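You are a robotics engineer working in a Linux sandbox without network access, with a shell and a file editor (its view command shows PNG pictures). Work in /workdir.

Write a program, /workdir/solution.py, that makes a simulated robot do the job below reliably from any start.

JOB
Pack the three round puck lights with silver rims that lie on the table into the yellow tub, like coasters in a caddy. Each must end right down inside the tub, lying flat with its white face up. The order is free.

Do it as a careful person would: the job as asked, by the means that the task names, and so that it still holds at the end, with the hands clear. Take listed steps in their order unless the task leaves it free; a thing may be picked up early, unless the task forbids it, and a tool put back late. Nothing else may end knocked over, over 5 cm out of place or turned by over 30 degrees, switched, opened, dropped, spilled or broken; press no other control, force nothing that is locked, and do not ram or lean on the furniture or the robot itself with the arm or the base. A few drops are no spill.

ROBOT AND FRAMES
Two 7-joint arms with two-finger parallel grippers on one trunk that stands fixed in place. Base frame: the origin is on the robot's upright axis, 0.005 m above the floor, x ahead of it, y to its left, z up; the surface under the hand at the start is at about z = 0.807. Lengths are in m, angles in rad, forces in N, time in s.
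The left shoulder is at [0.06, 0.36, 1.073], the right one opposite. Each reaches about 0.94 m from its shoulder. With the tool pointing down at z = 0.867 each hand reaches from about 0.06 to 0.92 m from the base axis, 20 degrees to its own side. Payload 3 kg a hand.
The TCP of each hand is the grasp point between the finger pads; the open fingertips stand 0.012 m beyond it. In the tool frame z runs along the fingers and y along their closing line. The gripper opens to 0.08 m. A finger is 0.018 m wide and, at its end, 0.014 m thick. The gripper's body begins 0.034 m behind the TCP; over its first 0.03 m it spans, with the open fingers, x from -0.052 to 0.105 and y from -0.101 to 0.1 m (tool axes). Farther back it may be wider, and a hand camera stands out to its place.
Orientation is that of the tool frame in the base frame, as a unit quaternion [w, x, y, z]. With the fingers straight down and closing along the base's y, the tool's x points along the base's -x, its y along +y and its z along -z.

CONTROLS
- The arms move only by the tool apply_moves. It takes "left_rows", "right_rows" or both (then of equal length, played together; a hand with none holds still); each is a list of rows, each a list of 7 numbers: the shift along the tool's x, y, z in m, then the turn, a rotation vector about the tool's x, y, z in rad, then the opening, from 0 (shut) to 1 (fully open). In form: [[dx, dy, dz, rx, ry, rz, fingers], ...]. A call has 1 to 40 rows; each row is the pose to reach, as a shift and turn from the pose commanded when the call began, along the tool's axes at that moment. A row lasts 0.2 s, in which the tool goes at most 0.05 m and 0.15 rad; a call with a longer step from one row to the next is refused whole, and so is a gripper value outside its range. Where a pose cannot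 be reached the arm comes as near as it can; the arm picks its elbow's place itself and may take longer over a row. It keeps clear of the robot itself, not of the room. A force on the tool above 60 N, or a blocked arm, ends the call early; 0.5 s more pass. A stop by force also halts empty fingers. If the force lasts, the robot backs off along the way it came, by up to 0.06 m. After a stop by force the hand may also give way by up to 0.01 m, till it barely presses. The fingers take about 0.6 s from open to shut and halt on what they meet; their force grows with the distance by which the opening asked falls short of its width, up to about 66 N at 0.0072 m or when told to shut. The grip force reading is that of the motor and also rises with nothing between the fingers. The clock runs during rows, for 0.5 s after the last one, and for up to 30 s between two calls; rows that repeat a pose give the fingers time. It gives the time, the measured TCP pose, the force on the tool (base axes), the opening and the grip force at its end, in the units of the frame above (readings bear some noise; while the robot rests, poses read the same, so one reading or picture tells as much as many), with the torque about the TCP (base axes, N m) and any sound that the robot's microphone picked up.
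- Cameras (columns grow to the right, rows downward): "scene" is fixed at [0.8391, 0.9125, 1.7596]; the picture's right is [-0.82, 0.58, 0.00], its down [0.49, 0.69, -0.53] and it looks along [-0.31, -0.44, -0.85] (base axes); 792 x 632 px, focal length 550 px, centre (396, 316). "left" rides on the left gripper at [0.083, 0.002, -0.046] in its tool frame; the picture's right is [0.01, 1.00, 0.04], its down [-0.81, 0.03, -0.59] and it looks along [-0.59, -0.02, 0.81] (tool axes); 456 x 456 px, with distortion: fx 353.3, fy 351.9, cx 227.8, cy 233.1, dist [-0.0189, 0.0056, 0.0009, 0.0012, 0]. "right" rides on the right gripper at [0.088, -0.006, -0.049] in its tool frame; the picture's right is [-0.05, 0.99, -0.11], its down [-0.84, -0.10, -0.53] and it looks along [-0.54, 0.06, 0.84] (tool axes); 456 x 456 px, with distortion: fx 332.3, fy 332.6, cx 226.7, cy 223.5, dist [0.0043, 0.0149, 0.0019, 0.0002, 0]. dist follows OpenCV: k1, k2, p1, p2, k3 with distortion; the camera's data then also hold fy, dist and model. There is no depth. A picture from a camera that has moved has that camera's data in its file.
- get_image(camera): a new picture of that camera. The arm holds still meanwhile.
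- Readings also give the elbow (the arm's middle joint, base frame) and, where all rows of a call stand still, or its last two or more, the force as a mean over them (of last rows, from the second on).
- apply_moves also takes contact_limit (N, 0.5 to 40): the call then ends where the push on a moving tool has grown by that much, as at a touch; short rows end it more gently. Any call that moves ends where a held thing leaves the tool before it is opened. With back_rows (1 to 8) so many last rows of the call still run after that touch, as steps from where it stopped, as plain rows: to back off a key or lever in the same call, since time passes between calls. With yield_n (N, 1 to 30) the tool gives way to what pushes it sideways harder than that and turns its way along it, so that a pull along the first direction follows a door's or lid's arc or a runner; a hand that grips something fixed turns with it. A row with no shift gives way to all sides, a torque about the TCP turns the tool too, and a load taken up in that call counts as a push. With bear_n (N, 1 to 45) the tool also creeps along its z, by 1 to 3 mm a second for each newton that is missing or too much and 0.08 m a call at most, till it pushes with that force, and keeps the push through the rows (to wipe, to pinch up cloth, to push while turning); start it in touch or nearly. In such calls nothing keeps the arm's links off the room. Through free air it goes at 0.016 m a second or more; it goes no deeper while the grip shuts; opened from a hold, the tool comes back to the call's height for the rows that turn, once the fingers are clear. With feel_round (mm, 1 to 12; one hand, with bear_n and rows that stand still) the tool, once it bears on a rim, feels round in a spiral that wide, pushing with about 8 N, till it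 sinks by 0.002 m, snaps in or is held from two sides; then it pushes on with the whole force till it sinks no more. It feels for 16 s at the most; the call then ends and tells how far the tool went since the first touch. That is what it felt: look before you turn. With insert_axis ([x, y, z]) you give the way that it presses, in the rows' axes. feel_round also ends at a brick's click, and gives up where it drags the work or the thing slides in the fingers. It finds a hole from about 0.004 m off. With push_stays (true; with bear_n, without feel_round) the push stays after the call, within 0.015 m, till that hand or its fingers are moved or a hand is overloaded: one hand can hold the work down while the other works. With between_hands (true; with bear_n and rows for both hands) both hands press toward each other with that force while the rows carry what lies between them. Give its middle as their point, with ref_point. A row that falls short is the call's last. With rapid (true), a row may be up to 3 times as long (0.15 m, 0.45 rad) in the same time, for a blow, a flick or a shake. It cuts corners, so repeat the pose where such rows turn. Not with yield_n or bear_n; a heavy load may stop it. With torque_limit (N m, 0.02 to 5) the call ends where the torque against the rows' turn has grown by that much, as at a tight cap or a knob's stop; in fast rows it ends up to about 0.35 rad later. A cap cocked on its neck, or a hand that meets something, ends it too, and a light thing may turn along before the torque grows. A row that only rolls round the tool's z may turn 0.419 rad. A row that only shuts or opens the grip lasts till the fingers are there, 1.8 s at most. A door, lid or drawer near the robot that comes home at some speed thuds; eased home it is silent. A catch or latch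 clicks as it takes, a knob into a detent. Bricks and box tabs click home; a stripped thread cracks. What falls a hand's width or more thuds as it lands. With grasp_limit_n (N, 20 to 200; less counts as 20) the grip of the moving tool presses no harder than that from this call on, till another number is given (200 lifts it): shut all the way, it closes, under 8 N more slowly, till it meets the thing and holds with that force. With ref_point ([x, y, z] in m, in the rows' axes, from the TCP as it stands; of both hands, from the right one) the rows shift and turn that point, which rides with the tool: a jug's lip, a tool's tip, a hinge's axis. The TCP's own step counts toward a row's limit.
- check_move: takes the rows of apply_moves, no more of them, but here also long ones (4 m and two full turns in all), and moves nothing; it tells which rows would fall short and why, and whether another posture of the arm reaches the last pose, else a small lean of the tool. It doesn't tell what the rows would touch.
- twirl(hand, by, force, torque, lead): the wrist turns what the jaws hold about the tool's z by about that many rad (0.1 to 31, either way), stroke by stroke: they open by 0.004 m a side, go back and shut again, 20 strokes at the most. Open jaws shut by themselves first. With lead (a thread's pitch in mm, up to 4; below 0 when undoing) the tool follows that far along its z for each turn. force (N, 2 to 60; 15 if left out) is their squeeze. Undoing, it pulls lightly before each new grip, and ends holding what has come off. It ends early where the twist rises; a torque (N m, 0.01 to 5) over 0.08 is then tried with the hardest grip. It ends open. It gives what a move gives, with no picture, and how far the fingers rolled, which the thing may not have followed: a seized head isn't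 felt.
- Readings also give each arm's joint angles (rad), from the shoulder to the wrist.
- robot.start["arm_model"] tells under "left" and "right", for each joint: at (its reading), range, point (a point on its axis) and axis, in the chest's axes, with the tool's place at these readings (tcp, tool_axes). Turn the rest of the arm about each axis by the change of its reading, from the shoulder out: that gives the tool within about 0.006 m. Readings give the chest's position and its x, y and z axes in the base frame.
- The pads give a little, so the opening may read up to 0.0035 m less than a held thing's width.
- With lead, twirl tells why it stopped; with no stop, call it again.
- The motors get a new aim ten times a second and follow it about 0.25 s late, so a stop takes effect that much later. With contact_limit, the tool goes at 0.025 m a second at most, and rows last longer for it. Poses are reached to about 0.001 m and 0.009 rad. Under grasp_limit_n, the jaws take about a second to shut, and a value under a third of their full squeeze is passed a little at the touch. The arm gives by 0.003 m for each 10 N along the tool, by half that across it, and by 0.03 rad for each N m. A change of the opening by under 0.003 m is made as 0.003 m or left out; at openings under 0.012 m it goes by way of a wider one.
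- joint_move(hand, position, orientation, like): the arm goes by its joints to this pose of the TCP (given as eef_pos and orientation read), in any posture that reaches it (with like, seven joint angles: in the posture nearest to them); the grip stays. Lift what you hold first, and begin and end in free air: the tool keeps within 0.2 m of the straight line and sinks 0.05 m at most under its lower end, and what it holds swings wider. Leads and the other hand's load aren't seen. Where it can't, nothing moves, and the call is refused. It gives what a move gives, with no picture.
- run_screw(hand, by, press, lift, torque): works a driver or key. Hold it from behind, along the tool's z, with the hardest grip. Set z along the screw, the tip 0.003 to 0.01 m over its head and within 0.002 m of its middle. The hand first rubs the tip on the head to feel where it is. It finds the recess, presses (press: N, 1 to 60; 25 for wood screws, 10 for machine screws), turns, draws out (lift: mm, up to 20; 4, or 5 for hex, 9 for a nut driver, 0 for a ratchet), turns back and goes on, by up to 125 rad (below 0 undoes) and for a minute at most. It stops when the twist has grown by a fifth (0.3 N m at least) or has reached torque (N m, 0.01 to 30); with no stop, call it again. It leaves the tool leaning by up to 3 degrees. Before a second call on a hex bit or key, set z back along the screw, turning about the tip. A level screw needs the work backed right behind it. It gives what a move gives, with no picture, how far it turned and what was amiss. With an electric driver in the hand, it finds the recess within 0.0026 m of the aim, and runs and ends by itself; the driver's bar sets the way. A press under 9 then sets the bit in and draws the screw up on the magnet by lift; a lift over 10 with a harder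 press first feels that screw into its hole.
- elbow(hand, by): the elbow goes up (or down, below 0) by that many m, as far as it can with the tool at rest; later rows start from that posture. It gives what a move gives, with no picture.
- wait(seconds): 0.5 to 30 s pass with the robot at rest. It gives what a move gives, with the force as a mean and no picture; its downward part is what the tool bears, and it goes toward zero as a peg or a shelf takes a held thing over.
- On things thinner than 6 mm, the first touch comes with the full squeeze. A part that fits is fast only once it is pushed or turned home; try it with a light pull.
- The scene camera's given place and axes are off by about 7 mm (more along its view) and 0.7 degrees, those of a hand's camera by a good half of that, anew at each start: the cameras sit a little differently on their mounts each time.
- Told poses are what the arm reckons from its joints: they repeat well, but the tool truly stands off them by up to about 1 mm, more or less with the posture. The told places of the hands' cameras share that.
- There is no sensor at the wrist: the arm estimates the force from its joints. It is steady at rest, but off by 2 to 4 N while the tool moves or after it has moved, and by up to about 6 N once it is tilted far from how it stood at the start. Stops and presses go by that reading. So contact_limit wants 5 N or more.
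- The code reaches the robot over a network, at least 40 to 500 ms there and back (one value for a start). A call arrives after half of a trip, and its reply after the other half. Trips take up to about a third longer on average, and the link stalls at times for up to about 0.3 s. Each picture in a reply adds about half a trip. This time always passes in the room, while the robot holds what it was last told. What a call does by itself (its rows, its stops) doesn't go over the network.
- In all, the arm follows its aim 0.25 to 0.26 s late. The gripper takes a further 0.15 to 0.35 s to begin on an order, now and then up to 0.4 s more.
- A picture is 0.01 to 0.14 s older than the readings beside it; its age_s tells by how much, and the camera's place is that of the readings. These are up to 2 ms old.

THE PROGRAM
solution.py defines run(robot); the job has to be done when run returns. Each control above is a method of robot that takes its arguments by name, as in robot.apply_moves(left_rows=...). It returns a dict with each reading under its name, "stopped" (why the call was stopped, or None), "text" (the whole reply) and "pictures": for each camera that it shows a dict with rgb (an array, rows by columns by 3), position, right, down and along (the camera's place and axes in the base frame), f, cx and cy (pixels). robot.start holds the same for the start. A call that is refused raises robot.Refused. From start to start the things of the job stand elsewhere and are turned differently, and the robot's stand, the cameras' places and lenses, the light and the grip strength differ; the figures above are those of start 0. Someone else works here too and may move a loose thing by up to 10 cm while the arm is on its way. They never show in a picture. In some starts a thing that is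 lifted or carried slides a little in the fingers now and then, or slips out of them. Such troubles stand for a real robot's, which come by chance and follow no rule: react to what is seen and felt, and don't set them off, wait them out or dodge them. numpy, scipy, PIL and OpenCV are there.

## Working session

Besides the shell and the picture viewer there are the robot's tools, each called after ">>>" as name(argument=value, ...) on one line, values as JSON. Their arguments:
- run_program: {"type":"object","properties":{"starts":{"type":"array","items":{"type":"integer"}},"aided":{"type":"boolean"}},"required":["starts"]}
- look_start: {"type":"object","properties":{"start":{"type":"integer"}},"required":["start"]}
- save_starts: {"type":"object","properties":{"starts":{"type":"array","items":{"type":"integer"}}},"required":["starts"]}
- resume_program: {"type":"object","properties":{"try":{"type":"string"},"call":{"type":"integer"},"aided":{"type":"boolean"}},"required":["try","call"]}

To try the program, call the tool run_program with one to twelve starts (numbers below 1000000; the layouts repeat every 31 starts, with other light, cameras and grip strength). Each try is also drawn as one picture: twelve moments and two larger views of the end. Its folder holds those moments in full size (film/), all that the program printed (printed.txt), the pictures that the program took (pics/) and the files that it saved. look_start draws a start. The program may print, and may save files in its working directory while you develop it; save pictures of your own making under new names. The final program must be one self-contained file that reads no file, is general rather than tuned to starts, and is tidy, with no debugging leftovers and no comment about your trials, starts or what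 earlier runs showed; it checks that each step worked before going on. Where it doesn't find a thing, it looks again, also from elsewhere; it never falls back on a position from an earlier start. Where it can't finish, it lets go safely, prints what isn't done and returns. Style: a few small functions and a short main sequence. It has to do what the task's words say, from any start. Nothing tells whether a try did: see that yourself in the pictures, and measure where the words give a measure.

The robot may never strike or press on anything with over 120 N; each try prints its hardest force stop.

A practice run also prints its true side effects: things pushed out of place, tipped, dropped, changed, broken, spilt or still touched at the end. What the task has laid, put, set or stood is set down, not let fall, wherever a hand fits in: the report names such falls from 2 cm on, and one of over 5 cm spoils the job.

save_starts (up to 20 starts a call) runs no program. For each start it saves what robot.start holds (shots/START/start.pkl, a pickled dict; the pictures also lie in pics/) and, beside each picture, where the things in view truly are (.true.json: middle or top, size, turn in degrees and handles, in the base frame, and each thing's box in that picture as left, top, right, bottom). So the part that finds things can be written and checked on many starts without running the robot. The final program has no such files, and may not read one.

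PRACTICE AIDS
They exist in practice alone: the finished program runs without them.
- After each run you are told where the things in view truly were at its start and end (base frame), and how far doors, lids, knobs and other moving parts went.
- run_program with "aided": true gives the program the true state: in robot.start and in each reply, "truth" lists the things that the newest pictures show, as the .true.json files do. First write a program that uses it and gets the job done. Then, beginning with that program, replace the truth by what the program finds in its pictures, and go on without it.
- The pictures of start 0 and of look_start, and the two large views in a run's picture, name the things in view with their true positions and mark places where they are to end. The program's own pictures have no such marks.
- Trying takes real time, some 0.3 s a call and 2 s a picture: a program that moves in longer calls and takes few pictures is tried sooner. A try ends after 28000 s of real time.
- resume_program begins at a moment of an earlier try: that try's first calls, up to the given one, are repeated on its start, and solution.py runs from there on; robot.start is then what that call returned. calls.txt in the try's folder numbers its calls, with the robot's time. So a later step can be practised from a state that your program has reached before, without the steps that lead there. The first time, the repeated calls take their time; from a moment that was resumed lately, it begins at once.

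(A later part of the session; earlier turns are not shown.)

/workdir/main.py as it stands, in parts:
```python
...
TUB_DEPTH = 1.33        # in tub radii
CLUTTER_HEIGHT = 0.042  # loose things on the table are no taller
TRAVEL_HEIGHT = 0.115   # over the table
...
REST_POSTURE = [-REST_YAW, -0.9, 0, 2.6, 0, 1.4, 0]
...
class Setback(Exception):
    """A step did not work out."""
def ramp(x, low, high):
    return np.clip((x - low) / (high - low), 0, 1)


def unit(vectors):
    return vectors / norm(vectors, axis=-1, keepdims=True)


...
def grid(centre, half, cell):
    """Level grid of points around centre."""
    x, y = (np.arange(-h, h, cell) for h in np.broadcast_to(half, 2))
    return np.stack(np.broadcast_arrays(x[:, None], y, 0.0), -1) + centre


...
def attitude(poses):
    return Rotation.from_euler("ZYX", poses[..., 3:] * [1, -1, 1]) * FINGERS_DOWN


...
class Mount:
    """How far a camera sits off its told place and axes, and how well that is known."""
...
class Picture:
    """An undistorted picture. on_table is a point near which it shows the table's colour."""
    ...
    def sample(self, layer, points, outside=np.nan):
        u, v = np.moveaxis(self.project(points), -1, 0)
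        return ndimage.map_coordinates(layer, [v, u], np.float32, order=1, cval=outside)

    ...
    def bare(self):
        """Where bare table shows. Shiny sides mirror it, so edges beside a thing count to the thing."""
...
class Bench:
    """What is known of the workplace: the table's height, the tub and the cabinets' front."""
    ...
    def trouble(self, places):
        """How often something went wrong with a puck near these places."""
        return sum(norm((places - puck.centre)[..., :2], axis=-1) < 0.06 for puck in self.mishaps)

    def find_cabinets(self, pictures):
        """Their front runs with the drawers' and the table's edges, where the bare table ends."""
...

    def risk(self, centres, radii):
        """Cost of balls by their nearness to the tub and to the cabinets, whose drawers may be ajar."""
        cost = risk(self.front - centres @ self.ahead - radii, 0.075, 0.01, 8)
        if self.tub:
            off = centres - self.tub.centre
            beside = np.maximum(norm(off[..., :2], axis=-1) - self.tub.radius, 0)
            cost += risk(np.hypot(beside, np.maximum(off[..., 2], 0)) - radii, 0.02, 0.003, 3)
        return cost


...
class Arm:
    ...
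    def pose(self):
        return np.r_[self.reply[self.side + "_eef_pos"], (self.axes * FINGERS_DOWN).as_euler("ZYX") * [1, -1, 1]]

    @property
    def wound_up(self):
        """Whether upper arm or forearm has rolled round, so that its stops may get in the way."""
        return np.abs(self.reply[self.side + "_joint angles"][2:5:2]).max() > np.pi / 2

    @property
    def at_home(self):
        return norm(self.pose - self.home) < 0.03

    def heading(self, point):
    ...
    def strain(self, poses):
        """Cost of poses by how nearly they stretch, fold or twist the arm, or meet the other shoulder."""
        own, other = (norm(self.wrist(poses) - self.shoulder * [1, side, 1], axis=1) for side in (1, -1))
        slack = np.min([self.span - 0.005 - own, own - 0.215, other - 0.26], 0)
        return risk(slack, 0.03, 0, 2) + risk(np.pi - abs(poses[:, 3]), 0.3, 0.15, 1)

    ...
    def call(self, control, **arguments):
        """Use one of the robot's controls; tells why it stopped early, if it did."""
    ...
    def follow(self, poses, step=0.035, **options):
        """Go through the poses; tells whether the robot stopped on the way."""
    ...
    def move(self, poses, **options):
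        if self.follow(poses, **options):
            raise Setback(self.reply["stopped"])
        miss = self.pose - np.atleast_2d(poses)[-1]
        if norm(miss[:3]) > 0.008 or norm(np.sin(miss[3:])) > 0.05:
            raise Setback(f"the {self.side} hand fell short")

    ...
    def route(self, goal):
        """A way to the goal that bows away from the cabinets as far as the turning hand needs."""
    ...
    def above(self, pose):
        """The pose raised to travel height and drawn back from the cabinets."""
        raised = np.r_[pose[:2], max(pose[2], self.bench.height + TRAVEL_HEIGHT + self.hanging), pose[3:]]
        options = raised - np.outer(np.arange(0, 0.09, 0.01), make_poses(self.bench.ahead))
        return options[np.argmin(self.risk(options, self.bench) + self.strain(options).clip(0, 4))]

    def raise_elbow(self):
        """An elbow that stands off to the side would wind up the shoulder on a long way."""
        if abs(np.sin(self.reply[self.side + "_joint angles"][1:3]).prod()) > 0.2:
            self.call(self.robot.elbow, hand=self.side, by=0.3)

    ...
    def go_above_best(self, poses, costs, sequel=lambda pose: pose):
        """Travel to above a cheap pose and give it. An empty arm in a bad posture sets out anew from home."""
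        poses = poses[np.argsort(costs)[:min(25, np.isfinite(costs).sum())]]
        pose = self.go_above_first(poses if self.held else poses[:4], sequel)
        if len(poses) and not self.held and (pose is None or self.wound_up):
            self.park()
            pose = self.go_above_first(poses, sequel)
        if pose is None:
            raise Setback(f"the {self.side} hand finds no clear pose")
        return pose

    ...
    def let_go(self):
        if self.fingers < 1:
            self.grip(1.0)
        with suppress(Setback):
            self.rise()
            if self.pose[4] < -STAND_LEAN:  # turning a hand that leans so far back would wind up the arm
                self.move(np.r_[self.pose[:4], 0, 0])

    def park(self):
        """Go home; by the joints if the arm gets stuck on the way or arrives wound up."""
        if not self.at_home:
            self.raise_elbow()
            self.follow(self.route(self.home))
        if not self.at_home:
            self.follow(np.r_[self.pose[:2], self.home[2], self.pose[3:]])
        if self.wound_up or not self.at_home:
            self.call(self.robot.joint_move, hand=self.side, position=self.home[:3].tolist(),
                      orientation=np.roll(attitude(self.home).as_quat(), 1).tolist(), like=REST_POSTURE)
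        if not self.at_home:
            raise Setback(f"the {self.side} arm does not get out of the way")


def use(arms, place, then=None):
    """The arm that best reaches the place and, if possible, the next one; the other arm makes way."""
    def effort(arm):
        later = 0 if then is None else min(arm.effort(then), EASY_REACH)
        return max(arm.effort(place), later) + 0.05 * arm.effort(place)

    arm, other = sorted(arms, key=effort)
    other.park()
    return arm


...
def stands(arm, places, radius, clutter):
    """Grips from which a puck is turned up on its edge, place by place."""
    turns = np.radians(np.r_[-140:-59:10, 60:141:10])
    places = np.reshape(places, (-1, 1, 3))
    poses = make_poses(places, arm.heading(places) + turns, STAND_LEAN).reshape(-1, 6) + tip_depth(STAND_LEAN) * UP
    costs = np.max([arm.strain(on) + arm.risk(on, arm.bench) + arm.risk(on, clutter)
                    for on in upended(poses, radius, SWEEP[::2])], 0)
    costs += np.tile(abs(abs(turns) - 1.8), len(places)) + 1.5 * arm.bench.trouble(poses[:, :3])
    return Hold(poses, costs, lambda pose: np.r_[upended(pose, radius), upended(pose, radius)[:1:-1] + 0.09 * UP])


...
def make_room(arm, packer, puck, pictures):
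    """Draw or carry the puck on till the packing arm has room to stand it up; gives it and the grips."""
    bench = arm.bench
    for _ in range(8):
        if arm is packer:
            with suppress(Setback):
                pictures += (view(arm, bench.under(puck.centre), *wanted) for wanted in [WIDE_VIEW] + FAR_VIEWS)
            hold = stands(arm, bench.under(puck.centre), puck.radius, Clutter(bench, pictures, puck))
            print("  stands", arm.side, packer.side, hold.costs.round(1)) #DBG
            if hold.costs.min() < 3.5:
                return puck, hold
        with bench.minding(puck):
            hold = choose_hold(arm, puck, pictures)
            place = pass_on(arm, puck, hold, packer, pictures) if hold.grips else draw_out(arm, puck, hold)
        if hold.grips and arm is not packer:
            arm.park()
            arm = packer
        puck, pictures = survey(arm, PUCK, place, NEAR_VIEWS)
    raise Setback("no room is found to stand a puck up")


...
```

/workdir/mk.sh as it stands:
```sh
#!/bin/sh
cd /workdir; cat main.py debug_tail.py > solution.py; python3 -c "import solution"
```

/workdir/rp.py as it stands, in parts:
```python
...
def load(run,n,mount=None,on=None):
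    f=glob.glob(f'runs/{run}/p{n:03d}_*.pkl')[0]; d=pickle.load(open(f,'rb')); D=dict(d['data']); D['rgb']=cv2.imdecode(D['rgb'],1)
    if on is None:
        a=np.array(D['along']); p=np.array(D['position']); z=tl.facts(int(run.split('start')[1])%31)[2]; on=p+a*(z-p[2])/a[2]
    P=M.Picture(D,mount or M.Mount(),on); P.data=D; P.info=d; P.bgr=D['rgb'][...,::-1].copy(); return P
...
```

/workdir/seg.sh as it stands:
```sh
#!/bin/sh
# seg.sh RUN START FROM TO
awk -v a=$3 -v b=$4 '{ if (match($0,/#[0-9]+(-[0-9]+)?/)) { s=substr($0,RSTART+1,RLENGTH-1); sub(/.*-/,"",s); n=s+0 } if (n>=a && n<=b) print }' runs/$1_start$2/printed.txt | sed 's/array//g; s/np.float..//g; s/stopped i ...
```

>>> resume_program(try="032_start62", call=282, aided=true)

```text
start 62: the program ran to its end; ended at 451 s after 7 calls; force stops 0; side effects: none; picture: runs/033_start62/film.png
truly, at the start (base frame, m): puck light middle [0.666, 0.176, 0.813], turned 43.0 degrees; spare pot top [0.391, 0.327, 0.811], turned 3.0 degrees; puck light middle [0.495, 0.743, 0.813], turned -57.0 degrees; puck light middle [0.612, 0.918, 0.813], turned -5.0 degrees; bar pull middle [0.76, 0.496, 1.039], turned -83.0 degrees; long pulls drawer middle [0.756, 0.495, 1.052], slid to 0.0253 (shut 0.0, open 0.132); foam packing block middle [0.584, 0.052, 0.825]; yellow tub middle [0.391, 0.327, 0.841], turned 3.0 degrees; label printer power button middle [0.753, 0.064, 0.884], slid to -0.0 (shut 0.0, open 0.002); corner blocks drawer middle [0.755, 0.495, 0.979], slid to 0.0258 (shut 0.0, open 0.132); corner block middle [0.756, 0.533, 0.97], turned -86.0 degrees; cabinet knob middle [0.607, 0.541, 0.819], turned -110.0 degrees; puck lights drawer middle [0.798, 0.315, 1.052],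 slid to 0.0 (shut 0.0, open 0.132); switches drawer middle [0.772, 0.312, 0.979], slid to 0.0259 (shut 0.0, open 0.132); spare light switch middle [0.777, 0.313, 0.974], turned -85.0 degrees; bar pull middle [0.629, 0.334, 0.823], turned -85.0 degrees
truly, at the end (base frame, m): puck light middle [0.666, 0.176, 0.813], turned 43.0 degrees; spare pot top [0.39, 0.324, 0.811], turned 2.0 degrees; puck light middle [0.39, 0.319, 0.817], turned -81.0 degrees; puck light middle [0.408, 0.43, 0.813], turned 41.0 degrees; yellow tub middle [0.39, 0.324, 0.841], turned 2.0 degrees; bar pull middle [0.629, 0.334, 0.823], turned -85.0 degrees; bar pull middle [0.683, 0.339, 0.811], turned -86.0 degrees; spare light switch middle [0.738, 0.31, 0.974], turned -85.0 degrees; cabinet knob middle [0.607, 0.541, 0.819], turned -110.0 degrees; switches drawer middle [0.772, 0.312, 0.979], slid to 0.0259 (shut 0.0, open 0.132); spare light switch middle [0.777, 0.313, 0.974], turned -85.0 degrees
truly, parts that move: long pulls drawer slides from 0 (shut) to 132 (open) mm: 25.3 at the start, 25.3 to 25.3 on the way, 25.3 at the end; label printer power button slides from 0 (shut) to 2 (open) mm: -0 at the start, -0 to -0 on the way, -0 at the end; corner blocks drawer slides from 0 (shut) to 132 (open) mm: 25.8 at the start, 25.8 to 25.8 on the way, 25.8 at the end; puck lights drawer slides from 0 (shut) to 132 (open) mm: 0 at the start, 0 to 0 on the way, 0 at the end; switches drawer slides from 0 (shut) to 132 (open) mm: 25.9 at the start, 25.9 to 25.9 on the way, 25.9 at the end; blue parts cabinet ninth drawer slides from 0 (shut) to 132 (open) mm: 0 at the start, 0 to 0 on the way, 0 at the end; blue parts cabinet twelfth drawer slides from 0 (shut) to 132 (open) mm: 25.6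 at the start, 25.6 to 25.6 on the way, 25.6 at the end; twelfth concealed hinge arm turns from 0 (shut) to 95 (open) degrees: -0 at the start, -0 to -0 on the way, -0 at the end
 -0.132, 1.1902]
[[ 0.354  0.281  0.977  2.347  0.004 -0.   ]
 [ 0.346  0.224  0.985  2.347  0.004 -0.   ]
 [ 0.339  0.167  0.994  2.174  0.004 -0.   ]
 [ 0.331  0.11   1.003  1.887  0.004 -0.   ]
 [ 0.324  0.053  1.011  1.599  0.003 -0.   ]
 [ 0.316 -0.004  1.02   1.312  0.003 -0.   ]
 [ 0.308 -0.061  1.029  1.025  0.003 -0.   ]
 [ 0.301 -0.118  1.037  0.737  0.002 -0.   ]
 [ 0.293 -0.175  1.046  0.45   0.002 -0.   ]
 [ 0.304 -0.222  1.055  0.162  0.001 -0.   ]
 [ 0.326 -0.274  1.063 -0.125  0.001 -0.   ]
 [ 0.339 -0.342  1.072 -0.413  0.001 -0.   ]
 [ 0.334 -0.418  1.081 -0.7    0.    -0.   ]
 [ 0.309 -0.488  1.09  -0.873  0.     0.   ]
 [ 0.274 -0.54   1.098 -0.873  0.     0.   ]
 [ 0.24  -0.574  1.107 -0.873  0.     0.   ]]
right hand would fall short: row 2, 3, 4, 5, 6, 7, 8, 9, 10, 11, 12, 13, 14, 15, 16 (row 2: the arm would meet the other arm; short by 0.029 m and 0.0 rad; another posture of the arm reaches the last pose)
0.04 right hand would fall short: row 14, 15, 16 (row 14: joint 2, 7 at its end (1 is at the shoulder); short by 0.015 m and 1.117 rad; another posture of the arm reaches the last pose)
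0.08 right hand would fall short: row 14, 15, 16 (row 14: joint 2, 7 at its end (1 is at the shoulder); short by 0.015 m and 1.117 rad; another posture of the arm reaches the last pose)
0.12 right hand would fall short: row 14, 15, 16 (row 14: joint 2, 7 at its end (1 is at the shoulder); short by 0.015 m and 1.117 rad; another posture of the arm reaches the last pose)
row 1 steps farther than a row can; nothing moved
t: 451.2
left_eef_pos: [0.2392, 0.5739, 1.15]
left_orientation: [0.001, -0.423, 0.906, 0.0]
left_force: [-0.2, 0.7, 2.0]
left_wrist_torque: [-0.12, -0.07, 0.0]
left_opening: 0.0799
left_finger_force: 0.1
left_joint angles: [-1.712, -1.127, 0.548, 2.599, 0.492, 1.599, -0.564]
left_elbow: [0.138, 0.1131, 1.272]
right_eef_pos: [0.3496, 0.248, 0.9823]
right_orientation: [-0.003, 0.922, -0.387, -0.002]
right_force: [1.5, 2.5, -0.5]
right_wrist_torque: [-0.26, 0.14, -0.06]
right_opening: 0.0799
right_finger_force: 0.0
right_joint angles: [0.161, 1.368, 1.649, 1.567, -1.37, 1.642, -0.602]
right_elbow: [0.351, -0.23, 1.1431]
right hand out of reach, approached as far as the arm can: row 3 (row 3: the arm would meet the other arm; short by 0.011 m and 0.0 rad)
right joints allow a turn about the tool's z of: [0.175, -2.967]
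chest position: [-0.0001, -0.0001, 1.0729]
chest axes: [[1.0, -0.0001, 0.0], [0.0001, 1.0, 0.0001], [0.0, -0.0001, 1.0]]
```

```bash
cd /workdir && W=260 ./seg.sh 032 24 650 662 's/ F \[[^]]*\]//' | grep -v '> spot' | cut -c1-260; W=260 ./seg.sh 032 24 474 486 's/ F \[[^]]*\]//' | grep -v '> spot' | cut -c1-290; ls runs/032_start24/film
```

```text
 #650 t=1013.9 l [0.3455, -0.1706, 0.9559] op 0.0801 q [0.695, 0.316, 0.401, 1.991, -0.155, 0.86, -1.513] 
 > find_face #644-651 ((([ 0.3201, -0.1785, 0.8454]), radius=(0.03365614288036135), score=(1.0)), (0.44070136538654303)), 'table 0.8117') | P[0.32,-0.179,0.845]/90 P[0.506,0.084,0.835] T[0.501,0.08,0.846]
 #653 t=1018.5 l [0.3205, -0.1785, 0.9266] op 0.0801 q [0.916, 0.335, 0.213, 2.025, -0.094, 0.794, 0.051] 
 #654 t=1021.5 l [0.3203, -0.1786, 0.8704] op 0.0801 q [0.965, 0.435, 0.159, 2.039, -0.112, 0.679, 0.068] 
 #655 t=1023.5 l [0.3204, -0.1785, 0.8704] op 0.0126 q [0.965, 0.433, 0.159, 2.039, -0.11, 0.679, 0.068] 
 #656 t=1025.7 l [0.3202, -0.1789, 0.8716] op 0.0126 q [1.267, 0.464, -0.052, 1.984, -0.62, 0.836, 0.543] 
 > pinch #651-656 (None, 'table 0.8117') | P[0.331,-0.174,0.849]/62 P[0.506,0.084,0.835] T[0.501,0.08,0.846]
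 #657 t=1027.4 l [0.2891, -0.1525, 0.9575] op 0.0 q [1.276, 0.223, -0.009, 2.098, -0.574, 0.967, 0.501] row 5 held thing left the tool; the commanded pose is now the measured one
 #658 t=1028.6 l [0.2891, -0.1525, 0.9575] op 0.0 q [1.276, 0.225, -0.009, 2.098, -0.574, 0.969, 0.501] heard: thud
 #659 t=1029.8 l [0.2891, -0.1525, 0.9575] op 0.0 q [1.276, 0.225, -0.009, 2.098, -0.574, 0.969, 0.501] 
 ! lay_in #656-659 the puck slipped out of the fingers | P[0.263,0.209,-0.002] P[0.506,0.084,0.835] T[0.501,0.08,0.846]
Setback: the puck slipped out of the fingers
 #660 t=1031.7 l [0.2891, -0.1525, 0.9575] op 0.0801 q [1.276, 0.225, -0.009, 2.098, -0.574, 0.969, 0.501] 
 #662 t=1035.7 l [0.3778, -0.1168, 0.9628] op 0.0801 q [0.709, 0.257, 0.197, 2.03, 0.356, 0.979, -2.042] 
 #474 t=737.1 l [0.382, -0.082, 1.078] op 0.0795 q [0.703, -0.003, 0.237, 2.054, 0.002, 1.096, -0.6] 
 #477 t=740.4 l [0.3124, -0.1191, 1.0776] op 0.0795 q [0.757, -0.021, 0.328, 2.075, 0.005, 1.089, 0.59] 
 stands left left [inf inf inf 1.3 1.6 inf inf inf inf inf inf inf inf inf inf inf inf inf]
 check: left hand would fall short: row 25, 26, 27, 28, 29 (row 25: ... ort: row 25, 26, 27, 28, 29 (row 25: the arm would meet the other arm; short by 0.023 m and 0.0 rad; another posture of the arm reaches the last pose)
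 check: left hand would fall short: row 25, 26, 27, 28, 29 (row 25: ... ort: row 25, 26, 27, 28, 29 (row 25: the arm would meet the other arm; short by 0.049 m and 0.0 rad; another posture of the arm reaches the last pose)
 #481 t=746.7 l [0.2407, 0.5745, 1.1116] op 0.0795 q [-0.173, -1.075, -0.529, 2.702, -0.457, 1.463, 0.482] 
 #482 t=748.5 l [0.2412, 0.5744, 1.1113] op 0.0795 q [-0.834, -0.915, -0.03, 2.73, -0.023, 1.326, 0.026] 
 check: left hand would fall short: row 12, 13, 14, 15, 16, 17, 18, ... 6, 27, 28, 29 (row 12: joint 2, 7 at its end (1 is at the shoulder); short by 0.014 m and 1.623 rad; another posture of the arm reaches the last pose)
 check: left hand would fall short: row 13, 14, 15, 16, 17, 18, 19, ... 6, 27, 28, 29 (row 13: joint 2, 7 at its end (1 is at the shoulder); short by 0.014 m and 1.571 rad; another posture of the arm reaches the last pose)
 ! pick #478-484 the left hand finds no clear pose | P[0.38,-0.16,0.818] P[0.506,0.084,0.835]
 ! stand_up #478-484 the left hand finds no clear pose | P[0.38,-0.16,0.818] P[0.506,0.084,0.835]
Setback: the left hand finds no clear pose
 #486 t=755.9 l [0.4952, 0.0408, 0.9608] op 0.0795 q [0.154, 0.176, 0.531, 2.161, -0.307, 0.929, -0.909] 
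00_0s.png
01_47s.png
02_119s.png
03_199s.png
04_305s.png
05_460s.png
06_698s.png
07_839s.png
08_990s.png
09_1185s.png
10_1511s.png
11_1702s.png
```

View /workdir/runs/032_start24/film.png

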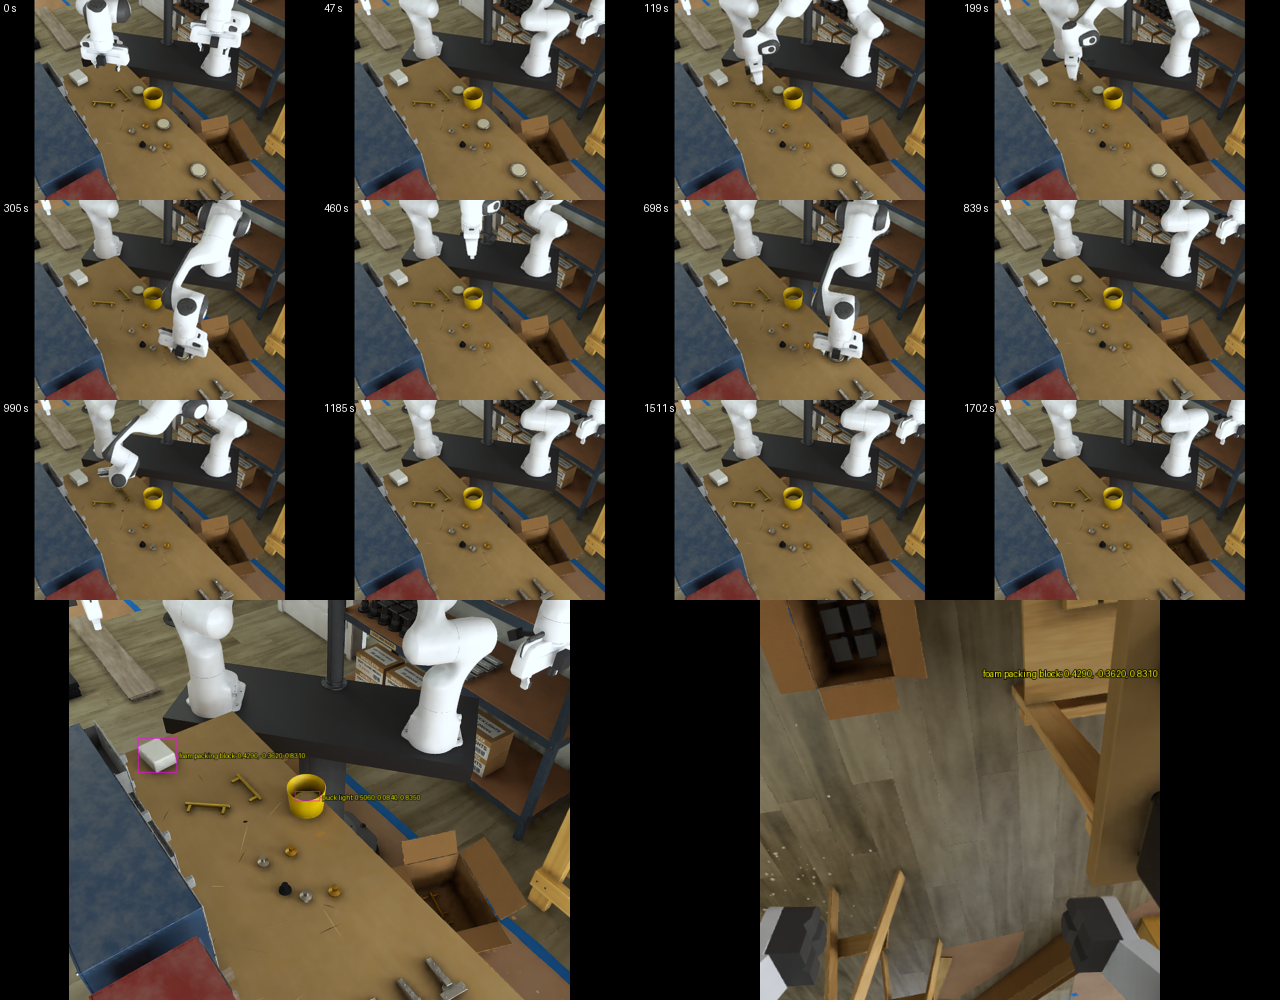

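```bash
cd /workdir && cat > t_slip.py <<'E'
import sys,glob,re,numpy as np
np.set_printoptions(precision=3,suppress=True)
for d in sorted(glob.glob('runs/0[2-9][0-9]_start*')):
    if d[5:8]<sys.argv[1]: continue
    L=open(d+'/printed.txt').read().split('\n')
    for i,l in enumerate(L):
        if 'held thing left' in l and l.startswith('      #'):
            p=np.array(eval(re.search(r'\[[^\]]*\]',l).group(0)))
            n=re.search(r'#(\d+)',l).group(1)
            what=next((x.split()[1] for x in L[i:i+12] if x.startswith('  ! ')),'?')
            before=[np.array(eval(a)) for x in L[max(0,i-25):i] for a,b in re.findall(r'P(\[[^\]]*\])(/\w+)?',x)]
            prev=next((x.split()[1] for x in L[i::-1] if x.startswith('  > ')),'?'); k=next(j for j,x in enumerate(L[i::-1]) if x.startswith('  > '))
            after=[(np.array(eval(a)),b) for x in L[i:i+60] for a,b in re.findall(r'P(\[[^\]]*\])(/\w+)?',x)]
            new=[(a,b) for a,b in after if min([np.linalg.norm(a-c) for c in before]+[1])>0.003]
            if not new: print(d[5:],n,what,'?'); continue
            a,b=min(new,key=lambda e:np.linalg.norm((e[0]-p)[:2]))
            print(d[5:],n,what,'+%d after %s'%(k,prev),p,'fell %.3f'%(p[2]-a[2]),'moved %.3f'%np.linalg.norm((a-p)[:2]),b)
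E
python3 t_slip.py 024; python3 - <<'E'
import json,glob
j=json.load(open(glob.glob('/workdir/shots/24/pics/*scene.true.json')[0]))
print(set(t['name'] for t in (j if isinstance(j,list) else j['things'])))
E
```

```text
024_start5 144 lay_in +1 after pinch [0.417 0.583 1.078] fell 0.141 moved 0.067 /180
024_start5 439 lay_in +2 after pinch [0.379 0.187 1.091] fell 0.154 moved 0.089 /180
024_start5 485 stand_up +1 after pick [0.433 0.509 0.982] fell 0.044 moved 0.016 /180
024_start5 530 stand_up +1 after pick [0.433 0.518 0.979] fell 0.042 moved 0.010 /180
024_start5 575 stand_up +1 after pick [0.432 0.518 0.98 ] fell 0.042 moved 0.024 /180
027_start1 192 pass_on +1 after pick [ 0.355 -0.186  0.941] fell 0.111 moved 0.539 
027_start2 187 pass_on +2 after pick [0.459 0.636 1.045] fell 0.109 moved 0.012 
027_start3 110 pass_on +3 after pick [ 0.4   -0.12   0.926] fell 0.107 moved 0.001 
029_start1 300 pass_on ?
029_start11 86 pass_on +4 after pick [0.78  0.32  0.933] fell 0.093 moved 0.008 
029_start9 74 pass_on +2 after pick [0.712 0.049 0.928] fell 0.109 moved 0.047 
029_start9 295 stand_up +1 after pick [ 0.324 -0.2    0.853] fell 0.034 moved 0.500 
029_start9 355 pass_on +1 after pick [0.757 0.06  0.928] fell 0.109 moved 0.008 
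030_start10 79 ? +4 after pick [0.64  0.14  0.974] fell -0.012 moved 0.018 /64
030_start10 295 stand_up +1 after pick [0.481 0.475 0.993] fell 0.038 moved 0.010 
030_start13 192 pass_on +1 after pick [ 0.373 -0.197  0.961] fell 0.080 moved 0.301 /90
030_start17 148 pass_on +1 after pick [0.76  0.301 1.02 ] fell 0.096 moved 0.407 
030_start17 733 pass_on +1 after pick [0.74  0.241 1.029] fell 0.105 moved 0.007 
030_start22 70 pass_on +1 after pick [0.674 0.084 0.93 ] fell 0.105 moved 0.003 
030_start22 347 pass_on +1 after pick [0.671 0.082 0.934] fell 0.110 moved 0.076 
030_start22 348 pass_on +2 after pick [0.671 0.082 0.934] fell 0.109 moved 0.076 
031_start23 66 pass_on +1 after pick [0.596 0.657 1.028] fell 0.055 moved 0.410 /90
031_start23 259 lay_in +1 after pinch [0.379 0.293 1.06 ] fell 0.116 moved 0.023 
031_start24 261 ? +4 after pick [ 0.66  -0.04   0.841] fell 0.023 moved 0.001 
031_start24 314 lay_in +1 after pinch [ 0.649 -0.035  0.971] fell 0.153 moved 0.072 /180
031_start24 315 lay_in +2 after pinch [ 0.649 -0.035  0.971] fell 0.153 moved 0.072 /180
031_start24 541 stand_up +1 after pick [ 0.377 -0.17   0.859] fell 0.041 moved 0.014 /180
031_start27 253 stand_up +1 after pick [ 0.348 -0.155  0.884] fell 0.016 moved 0.012 /90
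031_start29 407 lay_in +1 after pinch [0.427 0.031 0.965] fell 0.146 moved 0.056 
032_start23 318 pass_on +2 after pick [0.471 0.308 1.054] fell 0.109 moved 0.056 
032_start24 383 stand_up +1 after pick [0.759 0.336 0.853] fell 0.035 moved 0.624 
032_start24 592 pass_on +3 after pick [ 0.32  -0.18   0.872] fell 0.054 moved 0.001 
032_start24 657 lay_in +1 after pinch [ 0.289 -0.152  0.958] fell 0.136 moved 0.313 
032_start62 248 lay_in +2 after pinch [0.391 0.321 0.966] fell 0.153 moved 0.110 /180
032_start62 644 stand_up ?
032_start62 790 lay_in +1 after pinch [0.42  0.503 0.965] fell 0.152 moved 0.118 /180
032_start65 304 pass_on +2 after pick [ 0.451 -0.172  0.927] fell 0.102 moved 0.040 /11
032_start78 149 pass_on +3 after pick [0.42  0.04  0.965] fell 0.030 moved 0.003 
032_start81 65 stand_up +1 after pick [0.357 0.02  1.001] fell 0.045 moved 0.019 
032_start81 183 stand_up +1 after pick [0.282 0.656 0.994] fell 0.038 moved 0.068 
032_start81 346 pass_on ?
032_start81 396 pass_on +1 after pick [0.343 0.009 1.064] fell 0.108 moved 0.003 
032_start81 445 pass_on +1 after pick [0.341 0.009 1.06 ] fell 0.104 moved 0.086 
{'corner blocks drawer', 'driver bits drawer', 'blue parts cabinet ninth drawer', 'puck lights drawer', 'black sticks drawer', 'yellow tub', 'switches drawer', 'bar pull', 'puck light', 'cabinet knob', 'long pulls drawer'}
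```

```bash
cd /workdir && cat rp.py | head -30; cat > t_edge.py <<'E'
import sys,glob,pickle,re,cv2,numpy as np
from main import *
tiles=[]
for d in sorted(glob.glob('runs/03[0-2]_start*')):
    fs=sorted(glob.glob(d+'/p0[0-2][0-9]_*.pkl')+glob.glob(d+'/*/p0[0-2][0-9]_*.pkl'))
    pics=[];tub=None
    for f in fs:
        p=pickle.load(open(f,'rb'))
        for t in p['truth'] or []:
            if t['name']=='yellow tub' and tub is None: tub=t
    c=np.array(tub['centre']); h=c[2]-tub['size'][2]/2
    for f in fs:
        p=pickle.load(open(f,'rb'))
        if p['cam']=='scene' or len(pics)>=6: continue
        p['data']['rgb']=cv2.imdecode(p['data']['rgb'],1)
        pics.append(Picture(p['data'],Mount(),np.r_[c[:2],h]))
    b=Bench(h); b.find_cabinets(pics)
    spots = grid([0.7, 0, h], (0.6, 1.2), 0.005)
    seen = np.max([p.sample(p.bare.astype(np.float32), spots, -1) for p in pics], 0)
    table = ndimage.binary_opening(seen > 0.5, iterations=5)
    covered = ndimage.binary_opening(abs(seen) < 0.5, iterations=8)
    onward = np.dstack(np.gradient(ndimage.gaussian_filter(covered.astype(float), 3))) + 1e-9
    border = covered & ndimage.binary_dilation(table, iterations=2) & (unit(onward) @ b.ahead[:2] < -0.9)
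    depths = spots[border] @ b.ahead; edge=0
    if len(depths) > 20:
        close = abs(depths - depths[:, None]) < 0.05
        edge = np.percentile(depths[close[close.sum(1).argmax()]], 65)
    print(d[5:],len(depths),'front %.3f edge %.3f width %.3f /h %.3f tub in %.3f'%(b.front,edge,b.front-edge,(b.front-edge)/h,c@b.ahead-edge))
    im=np.dstack([(seen+1)*110]*3).astype(np.uint8)
    dep=spots@b.ahead
    im[abs(dep-edge)<0.004]=(0,0,255); im[abs(dep-b.front)<0.004]=(255,0,0)
    j=int((c[1]+1.2)/0.005); j=np.clip(j,80,400)
    tiles.append(im[:180,j-80:j+80][::-1,::-1])
while len(tiles)%7: tiles.append(0*tiles[0])
cv2.imwrite('v/a.png',np.vstack([np.hstack(tiles[i:i+7]) for i in range(0,len(tiles),7)]))
E
python3 t_edge.py
```

```text
import pickle,glob,cv2,numpy as np, main as M, tl
def load(run,n,mount=None,on=None):
    f=glob.glob(f'runs/{run}/p{n:03d}_*.pkl')[0]; d=pickle.load(open(f,'rb')); D=dict(d['data']); D['rgb']=cv2.imdecode(D['rgb'],1)
    if on is None:
        a=np.array(D['along']); p=np.array(D['position']); z=tl.facts(int(run.split('start')[1])%31)[2]; on=p+a*(z-p[2])/a[2]
    P=M.Picture(D,mount or M.Mount(),on); P.data=D; P.info=d; P.bgr=D['rgb'][...,::-1].copy(); return P
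def overlay(P):
    im=P.bgr.copy(); m=~P.bare; im[m]=(im[m]*0.5+[128,0,128]).clip(0,255); return im
class FakeRobot:
    def __init__(s,n): s.start=tl.start(n)
030_start10 38 front 0.815 edge 0.748 width 0.067 /h 0.071 tub in -0.081
030_start13 98 front 0.814 edge 0.308 width 0.506 /h 0.596 tub in 0.090
030_start14 92 front 0.765 edge 0.252 width 0.513 /h 0.552 tub in 0.058
030_start15 12 front 0.700 edge 0.000 width 0.700 /h 0.765 tub in 0.439
030_start17 85 front 0.780 edge 0.277 width 0.503 /h 0.548 tub in 0.075
030_start18 41 front 0.722 edge 0.631 width 0.091 /h 0.101 tub in -0.272
030_start21 194 front 0.817 edge 0.348 width 0.469 /h 0.570 tub in 0.268
030_start22 137 front 0.738 edge 0.303 width 0.434 /h 0.530 tub in 0.199
031_start23 93 front 0.726 edge 0.542 width 0.184 /h 0.196 tub in -0.265
031_start24 29 front 0.742 edge 0.241 width 0.501 /h 0.617 tub in 0.091
031_start25 229 front 0.738 edge 0.283 width 0.456 /h 0.542 tub in 0.089
031_start26 78 front 0.712 edge 0.243 width 0.470 /h 0.515 tub in 0.078
031_start27 67 front 0.768 edge 0.316 width 0.452 /h 0.540 tub in 0.235
031_start28 37 front 0.799 edge 0.611 width 0.189 /h 0.202 tub in -0.189
031_start29 25 front 0.781 edge 0.607 width 0.175 /h 0.215 tub in -0.143
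031_start30 24 front 0.769 edge 0.619 width 0.150 /h 0.165 tub in -0.061
032_start23 81 front 0.729 edge 0.545 width 0.183 /h 0.195 tub in -0.269
032_start24 44 front 0.742 edge 0.242 width 0.500 /h 0.616 tub in 0.090
032_start62 329 front 0.772 edge 0.306 width 0.467 /h 0.579 tub in 0.112
032_start64 81 front 0.805 edge 0.270 width 0.535 /h 0.576 tub in 0.108
032_start65 32 front 0.728 edge 0.192 width 0.536 /h 0.660 tub in 0.139
032_start67 35 front 0.792 edge 0.654 width 0.138 /h 0.148 tub in -0.088
032_start68 30 front 0.799 edge 0.727 width 0.072 /h 0.087 tub in -0.167
032_start70 36 front 0.730 edge 0.267 width 0.463 /h 0.542 tub in 0.164
032_start74 41 front 0.824 edge 0.706 width 0.118 /h 0.142 tub in -0.242
032_start78 46 front 0.780 edge 0.651 width 0.129 /h 0.138 tub in -0.216
032_start81 104 front 0.731 edge 0.548 width 0.183 /h 0.193 tub in -0.128
032_start82 67 front 0.771 edge 0.577 width 0.194 /h 0.214 tub in -0.227
```

View /workdir/v/a.png

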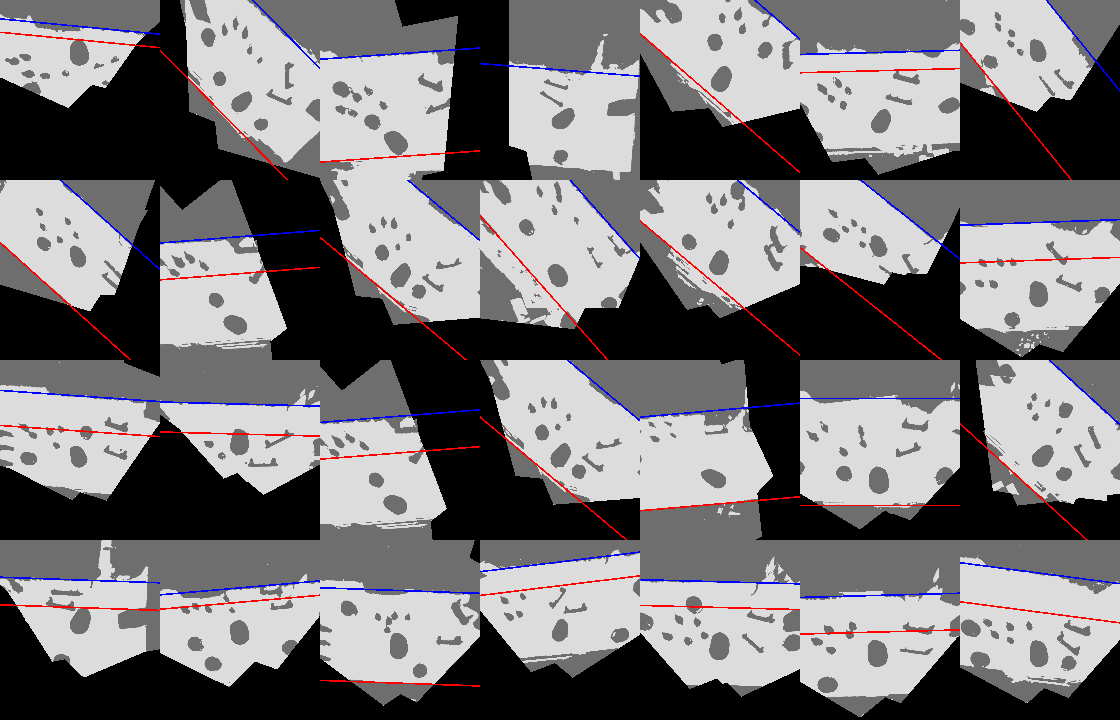

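```bash
cd /workdir && cat > t_slip2.py <<'E'
import sys,glob,re,numpy as np
np.set_printoptions(precision=3,suppress=True)
num=r'-?\d+\.?\d*(?:e-?\d+)?'
for d in sorted(glob.glob('runs/0[2-9][0-9]_start*')):
    if d[5:8]<sys.argv[1]: continue
    L=open(d+'/printed.txt').read().split('\n')
    for i,l in enumerate(L):
        if l.startswith('  ! lay_in') and ('slipped' in l or 'held thing left' in l):
            j=next(j for j in range(i,0,-1) if L[j].startswith('      #'))
            p=np.array(eval(re.search(r'\[[^\]]*\]',L[j]).group(0)))
            f=next(x for x in L[i::-1] if x.startswith('  > find_face'))
            v=[float(x) for x in re.findall(num,re.sub(r'#\d+-\d+|float\d\d','',f.split(' | ')[0]))]; facing=v[5]
            before=[np.array(eval(a)) for x in L[:i] for a,b in re.findall(r'P(\[[^\]]*\])(/\w+)?',x)]
            after=[(np.array(eval(a)),b) for x in L[i:i+60] for a,b in re.findall(r'P(\[[^\]]*\])(/\w+)?',x)]
            new=[(a,b) for a,b in after if min([np.linalg.norm(a-c) for c in before]+[1])>0.006]
            if not new: print(d,'?'); continue
            a,b=new[0]; o=a-p; c,s=np.cos(facing),np.sin(facing)
            print(d[5:],l.split()[2],'from stand %.3f'%np.linalg.norm(p[:2]-v[:2]),'ahead %.3f left %.3f down %.3f'%(c*o[0]+s*o[1],-s*o[0]+c*o[1],-o[2]),b)
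E
python3 t_slip2.py 022
```

```text
024_start5 #143-146 from stand 0.000 ahead 0.066 left -0.012 down 0.141 /180
024_start5 #436-441 from stand 0.012 ahead 0.089 left -0.011 down 0.154 /180
031_start23 #258-261 from stand 0.033 ahead -0.022 left -0.006 down 0.116 
031_start24 #313-316 from stand 0.010 ahead 0.072 left -0.001 down 0.153 /180
031_start29 #406-409 from stand 0.001 ahead -0.056 left -0.003 down 0.146 
032_start24 #656-659 from stand 0.040 ahead 0.131 left 0.338 down 0.960 
032_start62 #245-250 from stand 0.263 ahead 0.072 left -0.083 down 0.153 /180
032_start62 #789-792 from stand 0.001 ahead 0.108 left 0.048 down 0.152 /180
```

```bash
cd /workdir && python3 - <<'E'
s=open('main.py').read()
def rep(a,b):
    global s
    assert s.count(a)==1,(s.count(a),a)
    s=s.replace(a,b)
rep('''    def wound_up(self):
        """Whether upper arm or forearm has rolled round, so that its stops may get in the way."""
        return np.abs(self.reply[self.side + "_joint angles"][2:5:2]).max() > np.pi / 2

    @property
    def at_home(self):
        return norm(self.pose - self.home) < 0.03
''','''    def twist(self):
        """How far upper arm or forearm has rolled round toward its stops."""
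        return np.abs(self.reply[self.side + "_joint angles"][2:5:2]).max()

    @property
    def parked(self):
        return norm(self.pose - self.home) < 0.03 and self.twist < 0.3
''')
rep("(pose is None or self.wound_up)","(pose is None or self.twist > np.pi / 2)")
a=s.index("    def park(self):"); b=s.index("def use(arms")
s=s[:a]+'''    def park(self):
        """Go home; by the joints if the arm gets stuck on the way or arrives twisted."""
        if self.parked:
            return
        try:
            self.raise_elbow()
            self.move(self.route(self.home))
            self.raise_elbow()
        except Setback:
            self.follow(np.r_[self.pose[:2], self.home[2], self.pose[3:]])
        if not self.parked:
            self.call(self.robot.joint_move, hand=self.side, position=self.home[:3].tolist(),
                      orientation=np.roll(attitude(self.home).as_quat(), 1).tolist(), like=REST_POSTURE)
        if not self.parked:
            raise Setback(f"the {self.side} arm does not get out of the way")


'''+s[b:]
rep("would wind up the arm","would twist the arm")
rep("would wind up the shoulder on a long way","would twist the arm on a long way")
rep('''CLUTTER_HEIGHT = ''','''TABLE_DEPTH = 0.55      # before the cabinets, in table heights
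CLUTTER_HEIGHT = ''')
rep('''    def risk(self, centres, radii):
        """Cost of balls by their nearness to the tub''','''    def brink(self, poses):
        """How near poses are to the table's open edge, from 0 (well inside) to 1."""
        return ramp(self.front - poses[:, :3] @ self.ahead - TABLE_DEPTH * self.height, -0.15, 0)

    def risk(self, centres, radii):
        """Cost of balls by their nearness to the tub''')
rep('''        return options[np.argmin(self.risk(options, self.bench) + self.strain(options).clip(0, 4))]
''','''        costs = self.risk(options, self.bench) + self.strain(options).clip(0, 4)
        return options[np.argmin(costs + (8 if self.held else 0) * self.bench.brink(options))]
''')
rep('''    costs += np.tile(abs(abs(turns) - 1.8), len(places)) + 1.5 * arm.bench.trouble(poses[:, :3])
''','''    costs += np.tile(abs(abs(turns) - 1.8), len(places))
    costs += 1.5 * arm.bench.trouble(poses[:, :3]) + 4 * arm.bench.brink(poses) ** 2
''')
rep('''    for _ in range(8):
        if arm is packer:''','''    for moves in range(8):
        if arm is packer:''')
rep("hold.costs.min() < 3.5:","hold.costs.min() < 3.5 + 0.4 * moves:")
open('main.py','w').write(s)
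E
./mk.sh; for n in 65 82; do grep -B3 -A4 'passed its limit' runs/032_start$n/printed.txt | sed 's/ q \[[^]]*\]//' | cut -c1-220| head -9; done; grep -l leant runs/032*/printed.txt; grep -h "hardest" runs/032_start{65,82}/printed.txt | head -1 | cut -c1-300
```

```text
      #126 t=157.7 l [0.5066, 0.0634, 0.9714] F [-0.9, 1.4, -1.3] op 0.0128 
  > spot #127-127 ('tub', array([0.5054, 0.0572, 0.8768]), 0.0506, 0.58) | P[0.5,0.053,0.949]/62 P[0.744,-0.061,0.819] P[0.92,0.231,0.819] T[0.503,0.06,0.847]
      #128 t=160.6 l [0.5056, 0.0636, 0.9136] F [-0.4, -0.1, -0.9] op 0.0128 
      #129 t=167.8 l [0.5057, 0.0639, 0.8714] F [-0.4, -0.3, -0.6] op 0.0128 stopped in row 34 (left hand): the force on the tool passed its limit at 60 N (the readings are from after the stops so far: 1, the hardest at 
      #130 t=169.0 l [0.504, 0.0598, 0.8728] F [-0.4, 0.8, -1.3] op 0.0128  stops so far: 1, the hardest at 60 N
      #131 t=170.3 l [0.5033, 0.0593, 0.8727] F [-0.3, 1.2, -1.0] op 0.0188  stops so far: 1, the hardest at 60 N
      #132 t=172.5 l [0.5141, 0.0748, 0.9083] F [-0.9, -0.5, -2.2] op 0.0188  stops so far: 1, the hardest at 60 N
      #133 t=173.6 l [0.4834, 0.1013, 0.9265] F [-1.0, 0.3, -1.6] op 0.0188  stops so far: 1, the hardest at 60 N
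      #124 t=169.6 l [0.408, 0.407, 1.0668] F [-1.2, -0.1, 0.0] op 0.0127 
  > spot #125-125 ('tub', array([0.4087, 0.4101, 0.9751]), 0.0499, 0.43) | P[0.407,0.42,1.042]/63 P[0.546,0.741,0.913] P[0.397,0.694,0.913] T[0.408,0.412,0.941]
      #126 t=172.8 l [0.4091, 0.4053, 1.0118] F [-0.9, 0.5, -0.3] op 0.0127 
      #127 t=180.1 l [0.4099, 0.4062, 0.9684] F [-1.3, -0.6, 1.6] op 0.0127 stopped in row 34 (left hand): the force on the tool passed its limit at 60 N (the readings are from after the stops so far: 1, the hardest at 6
      #128 t=181.3 l [0.4091, 0.4116, 0.9697] F [-1.3, -0.3, 0.3] op 0.0127  stops so far: 1, the hardest at 60 N
      #129 t=182.8 l [0.409, 0.4116, 0.9697] F [-1.3, -0.3, 0.3] op 0.0189  stops so far: 1, the hardest at 60 N
      #130 t=185.3 l [0.4117, 0.3935, 1.0052] F [-0.3, 0.4, -0.2] op 0.0189  stops so far: 1, the hardest at 60 N
      #131 t=186.8 l [0.3421, 0.4029, 1.0206] F [0.0, 0.1, 0.5] op 0.0189  stops so far: 1, the hardest at 60 N
      #129 t=167.8 l [0.5057, 0.0639, 0.8714] F [-0.4, -0.3, -0.6] op 0.0128 q [0.771, 0.34, -0.295, 2.192, 0.791, 0.852, -0.716] stopped in row 34 (left hand): the force on the tool passed its limit at 60 N (the readings are from after the stops so far: 1, the hardest at 60 N
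```

```bash
cd /workdir && cat > t_td.py <<'E'
import sys,glob,re,numpy as np
for d in sorted(glob.glob('runs/03[0-2]_start*')):
    L=open(d+'/printed.txt').read().split('\n'); out=[]
    for i,l in enumerate(L):
        if l.startswith('  > lay_in'):
            tab=float(re.search(r'table (\d\.\d+)',l).group(1))
            j=next((j for j in range(i,i-9,-1) if 'stopped in row' in L[j]),None)
            if j:
                z=float(re.search(r'\[[^\]]*, ([\d.]+)\]',L[j]).group(1)); z0=float(re.search(r'\[[^\]]*, ([\d.]+)\]',L[j-1]).group(1)); F=re.search(r'F \[[^\]]*, (\S+)\]',L[j]).group(1)
                r=int(re.search(r'row (\d+)',L[j]).group(1))
                out.append('row%d h%.1f d%.1f F%s%s'%(r,(z-tab)*1000,(z0-z)*1000-r*1.37,F,' !!' if 'its limit' in L[j] else ''))
    print(d[5:],' | '.join(out))
E
python3 t_td.py
```

```text
030_start10 row15 h63.1 d2.7 F0.7 | row9 h75.7 d-1.4 F2.0 | row16 h89.7 d0.5 F2.7
030_start13 row12 h57.4 d4.3 F-0.4 | row14 h66.2 d3.8 F1.0 | row14 h78.7 d2.6 F0.7
030_start14 row3 h63.5 d-3.1 F-0.4 | row3 h75.4 d-3.5 F-0.6 | row4 h89.4 d-5.4 F0.4
030_start15 row3 h62.4 d-3.9 F-1.5 | row3 h74.5 d-3.3 F2.2 | row15 h88.6 d3.0 F-0.2
030_start17 row15 h61.1 d3.2 F-2.6 | row16 h74.1 d1.3 F0.4 | row4 h86.5 d-3.7 F0.0
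030_start18 row4 h58.0 d-4.0 F2.2 !! | row3 h71.6 d-4.0 F-0.2 | row14 h83.5 d4.0 F-0.2
030_start21 row15 h54.3 d2.2 F1.4 | row15 h65.8 d2.6 F0.1 | row15 h77.6 d1.9 F1.0
030_start22 row4 h54.4 d-4.7 F0.7 | row3 h65.6 d-2.2 F2.3 | row4 h76.6 d-4.3 F3.9
031_start23 row36 h60.2 d-5.3 F0.9 | row25 h74.0 d-4.4 F-0.9 | row14 h87.4 d-3.6 F-0.2
031_start24 row27 h70.0 d-6.0 F1.5 | row23 h74.6 d-4.5 F1.3
031_start25 row33 h57.9 d-3.8 F1.1 | row25 h69.6 d-4.8 F0.8 | row16 h82.2 d-4.7 F2.4
031_start26 row34 h58.9 d-3.9 F-0.8 | row25 h71.7 d-3.5 F2.6 | row16 h84.8 d-5.3 F2.4
031_start27 row30 h61.6 d-5.4 F0.6 | row19 h75.0 d-4.3 F2.8 | row14 h81.6 d-5.5 F1.4
031_start28 row34 h60.2 d-4.4 F0.3 | row24 h75.0 d-4.9 F-2.2 | row14 h88.3 d-4.8 F1.5
031_start29 row31 h55.5 d-3.8 F-0.3 | row24 h64.9 d-3.3 F2.0 | row16 h75.9 d-4.7 F1.0
031_start30 row32 h60.4 d-2.3 F0.2 | row24 h72.9 d-3.8 F1.1 | row16 h86.0 d-5.3 F1.1
032_start23 row35 h60.6 d-4.5 F0.5 | row22 h78.3 d-3.9 F0.1 | row16 h87.2 d-5.7 F0.2
032_start24 row33 h58.9 d-3.1 F3.1 | row26 h71.1 d-5.1 F0.1
032_start62 row26 h71.1 d-1.4 F2.8
032_start64 row34 h64.8 d-3.7 F-0.3 | row25 h76.5 d-4.8 F0.2 | row16 h89.6 d-4.3 F0.9
032_start65 row34 h59.6 d-4.4 F-0.6 !! | row21 h78.1 d-4.6 F-0.6 | row16 h86.4 d-5.1 F1.6
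032_start67 row35 h63.9 d-4.1 F1.7 | row25 h77.5 d-5.6 F1.6 | row16 h90.8 d-5.3 F1.6
032_start68 row33 h60.3 d-3.5 F-0.6 | row25 h71.7 d-4.1 F0.7 | row16 h84.7 d-5.7 F1.0
032_start70 row33 h60.8 d-3.8 F0.7 | row24 h73.5 d-2.7 F1.7 | row14 h86.6 d-3.8 F1.8
032_start74 row31 h56.4 d-4.5 F1.2 | row24 h65.5 d-3.5 F2.4 | row17 h76.4 d-4.7 F2.6
032_start78 row33 h69.1 d-4.2 F1.3 | row18 h88.0 d-3.6 F2.9 | row15 h93.1 d-5.1 F1.8
032_start81 row35 h67.0 d-4.6 F0.5 | row26 h80.5 d-5.4 F0.0 | row14 h94.0 d-4.1 F2.2
032_start82 row34 h62.1 d-3.2 F1.6 !! | row25 h74.5 d-3.4 F1.1 | row15 h87.8 d-3.2 F3.2
```

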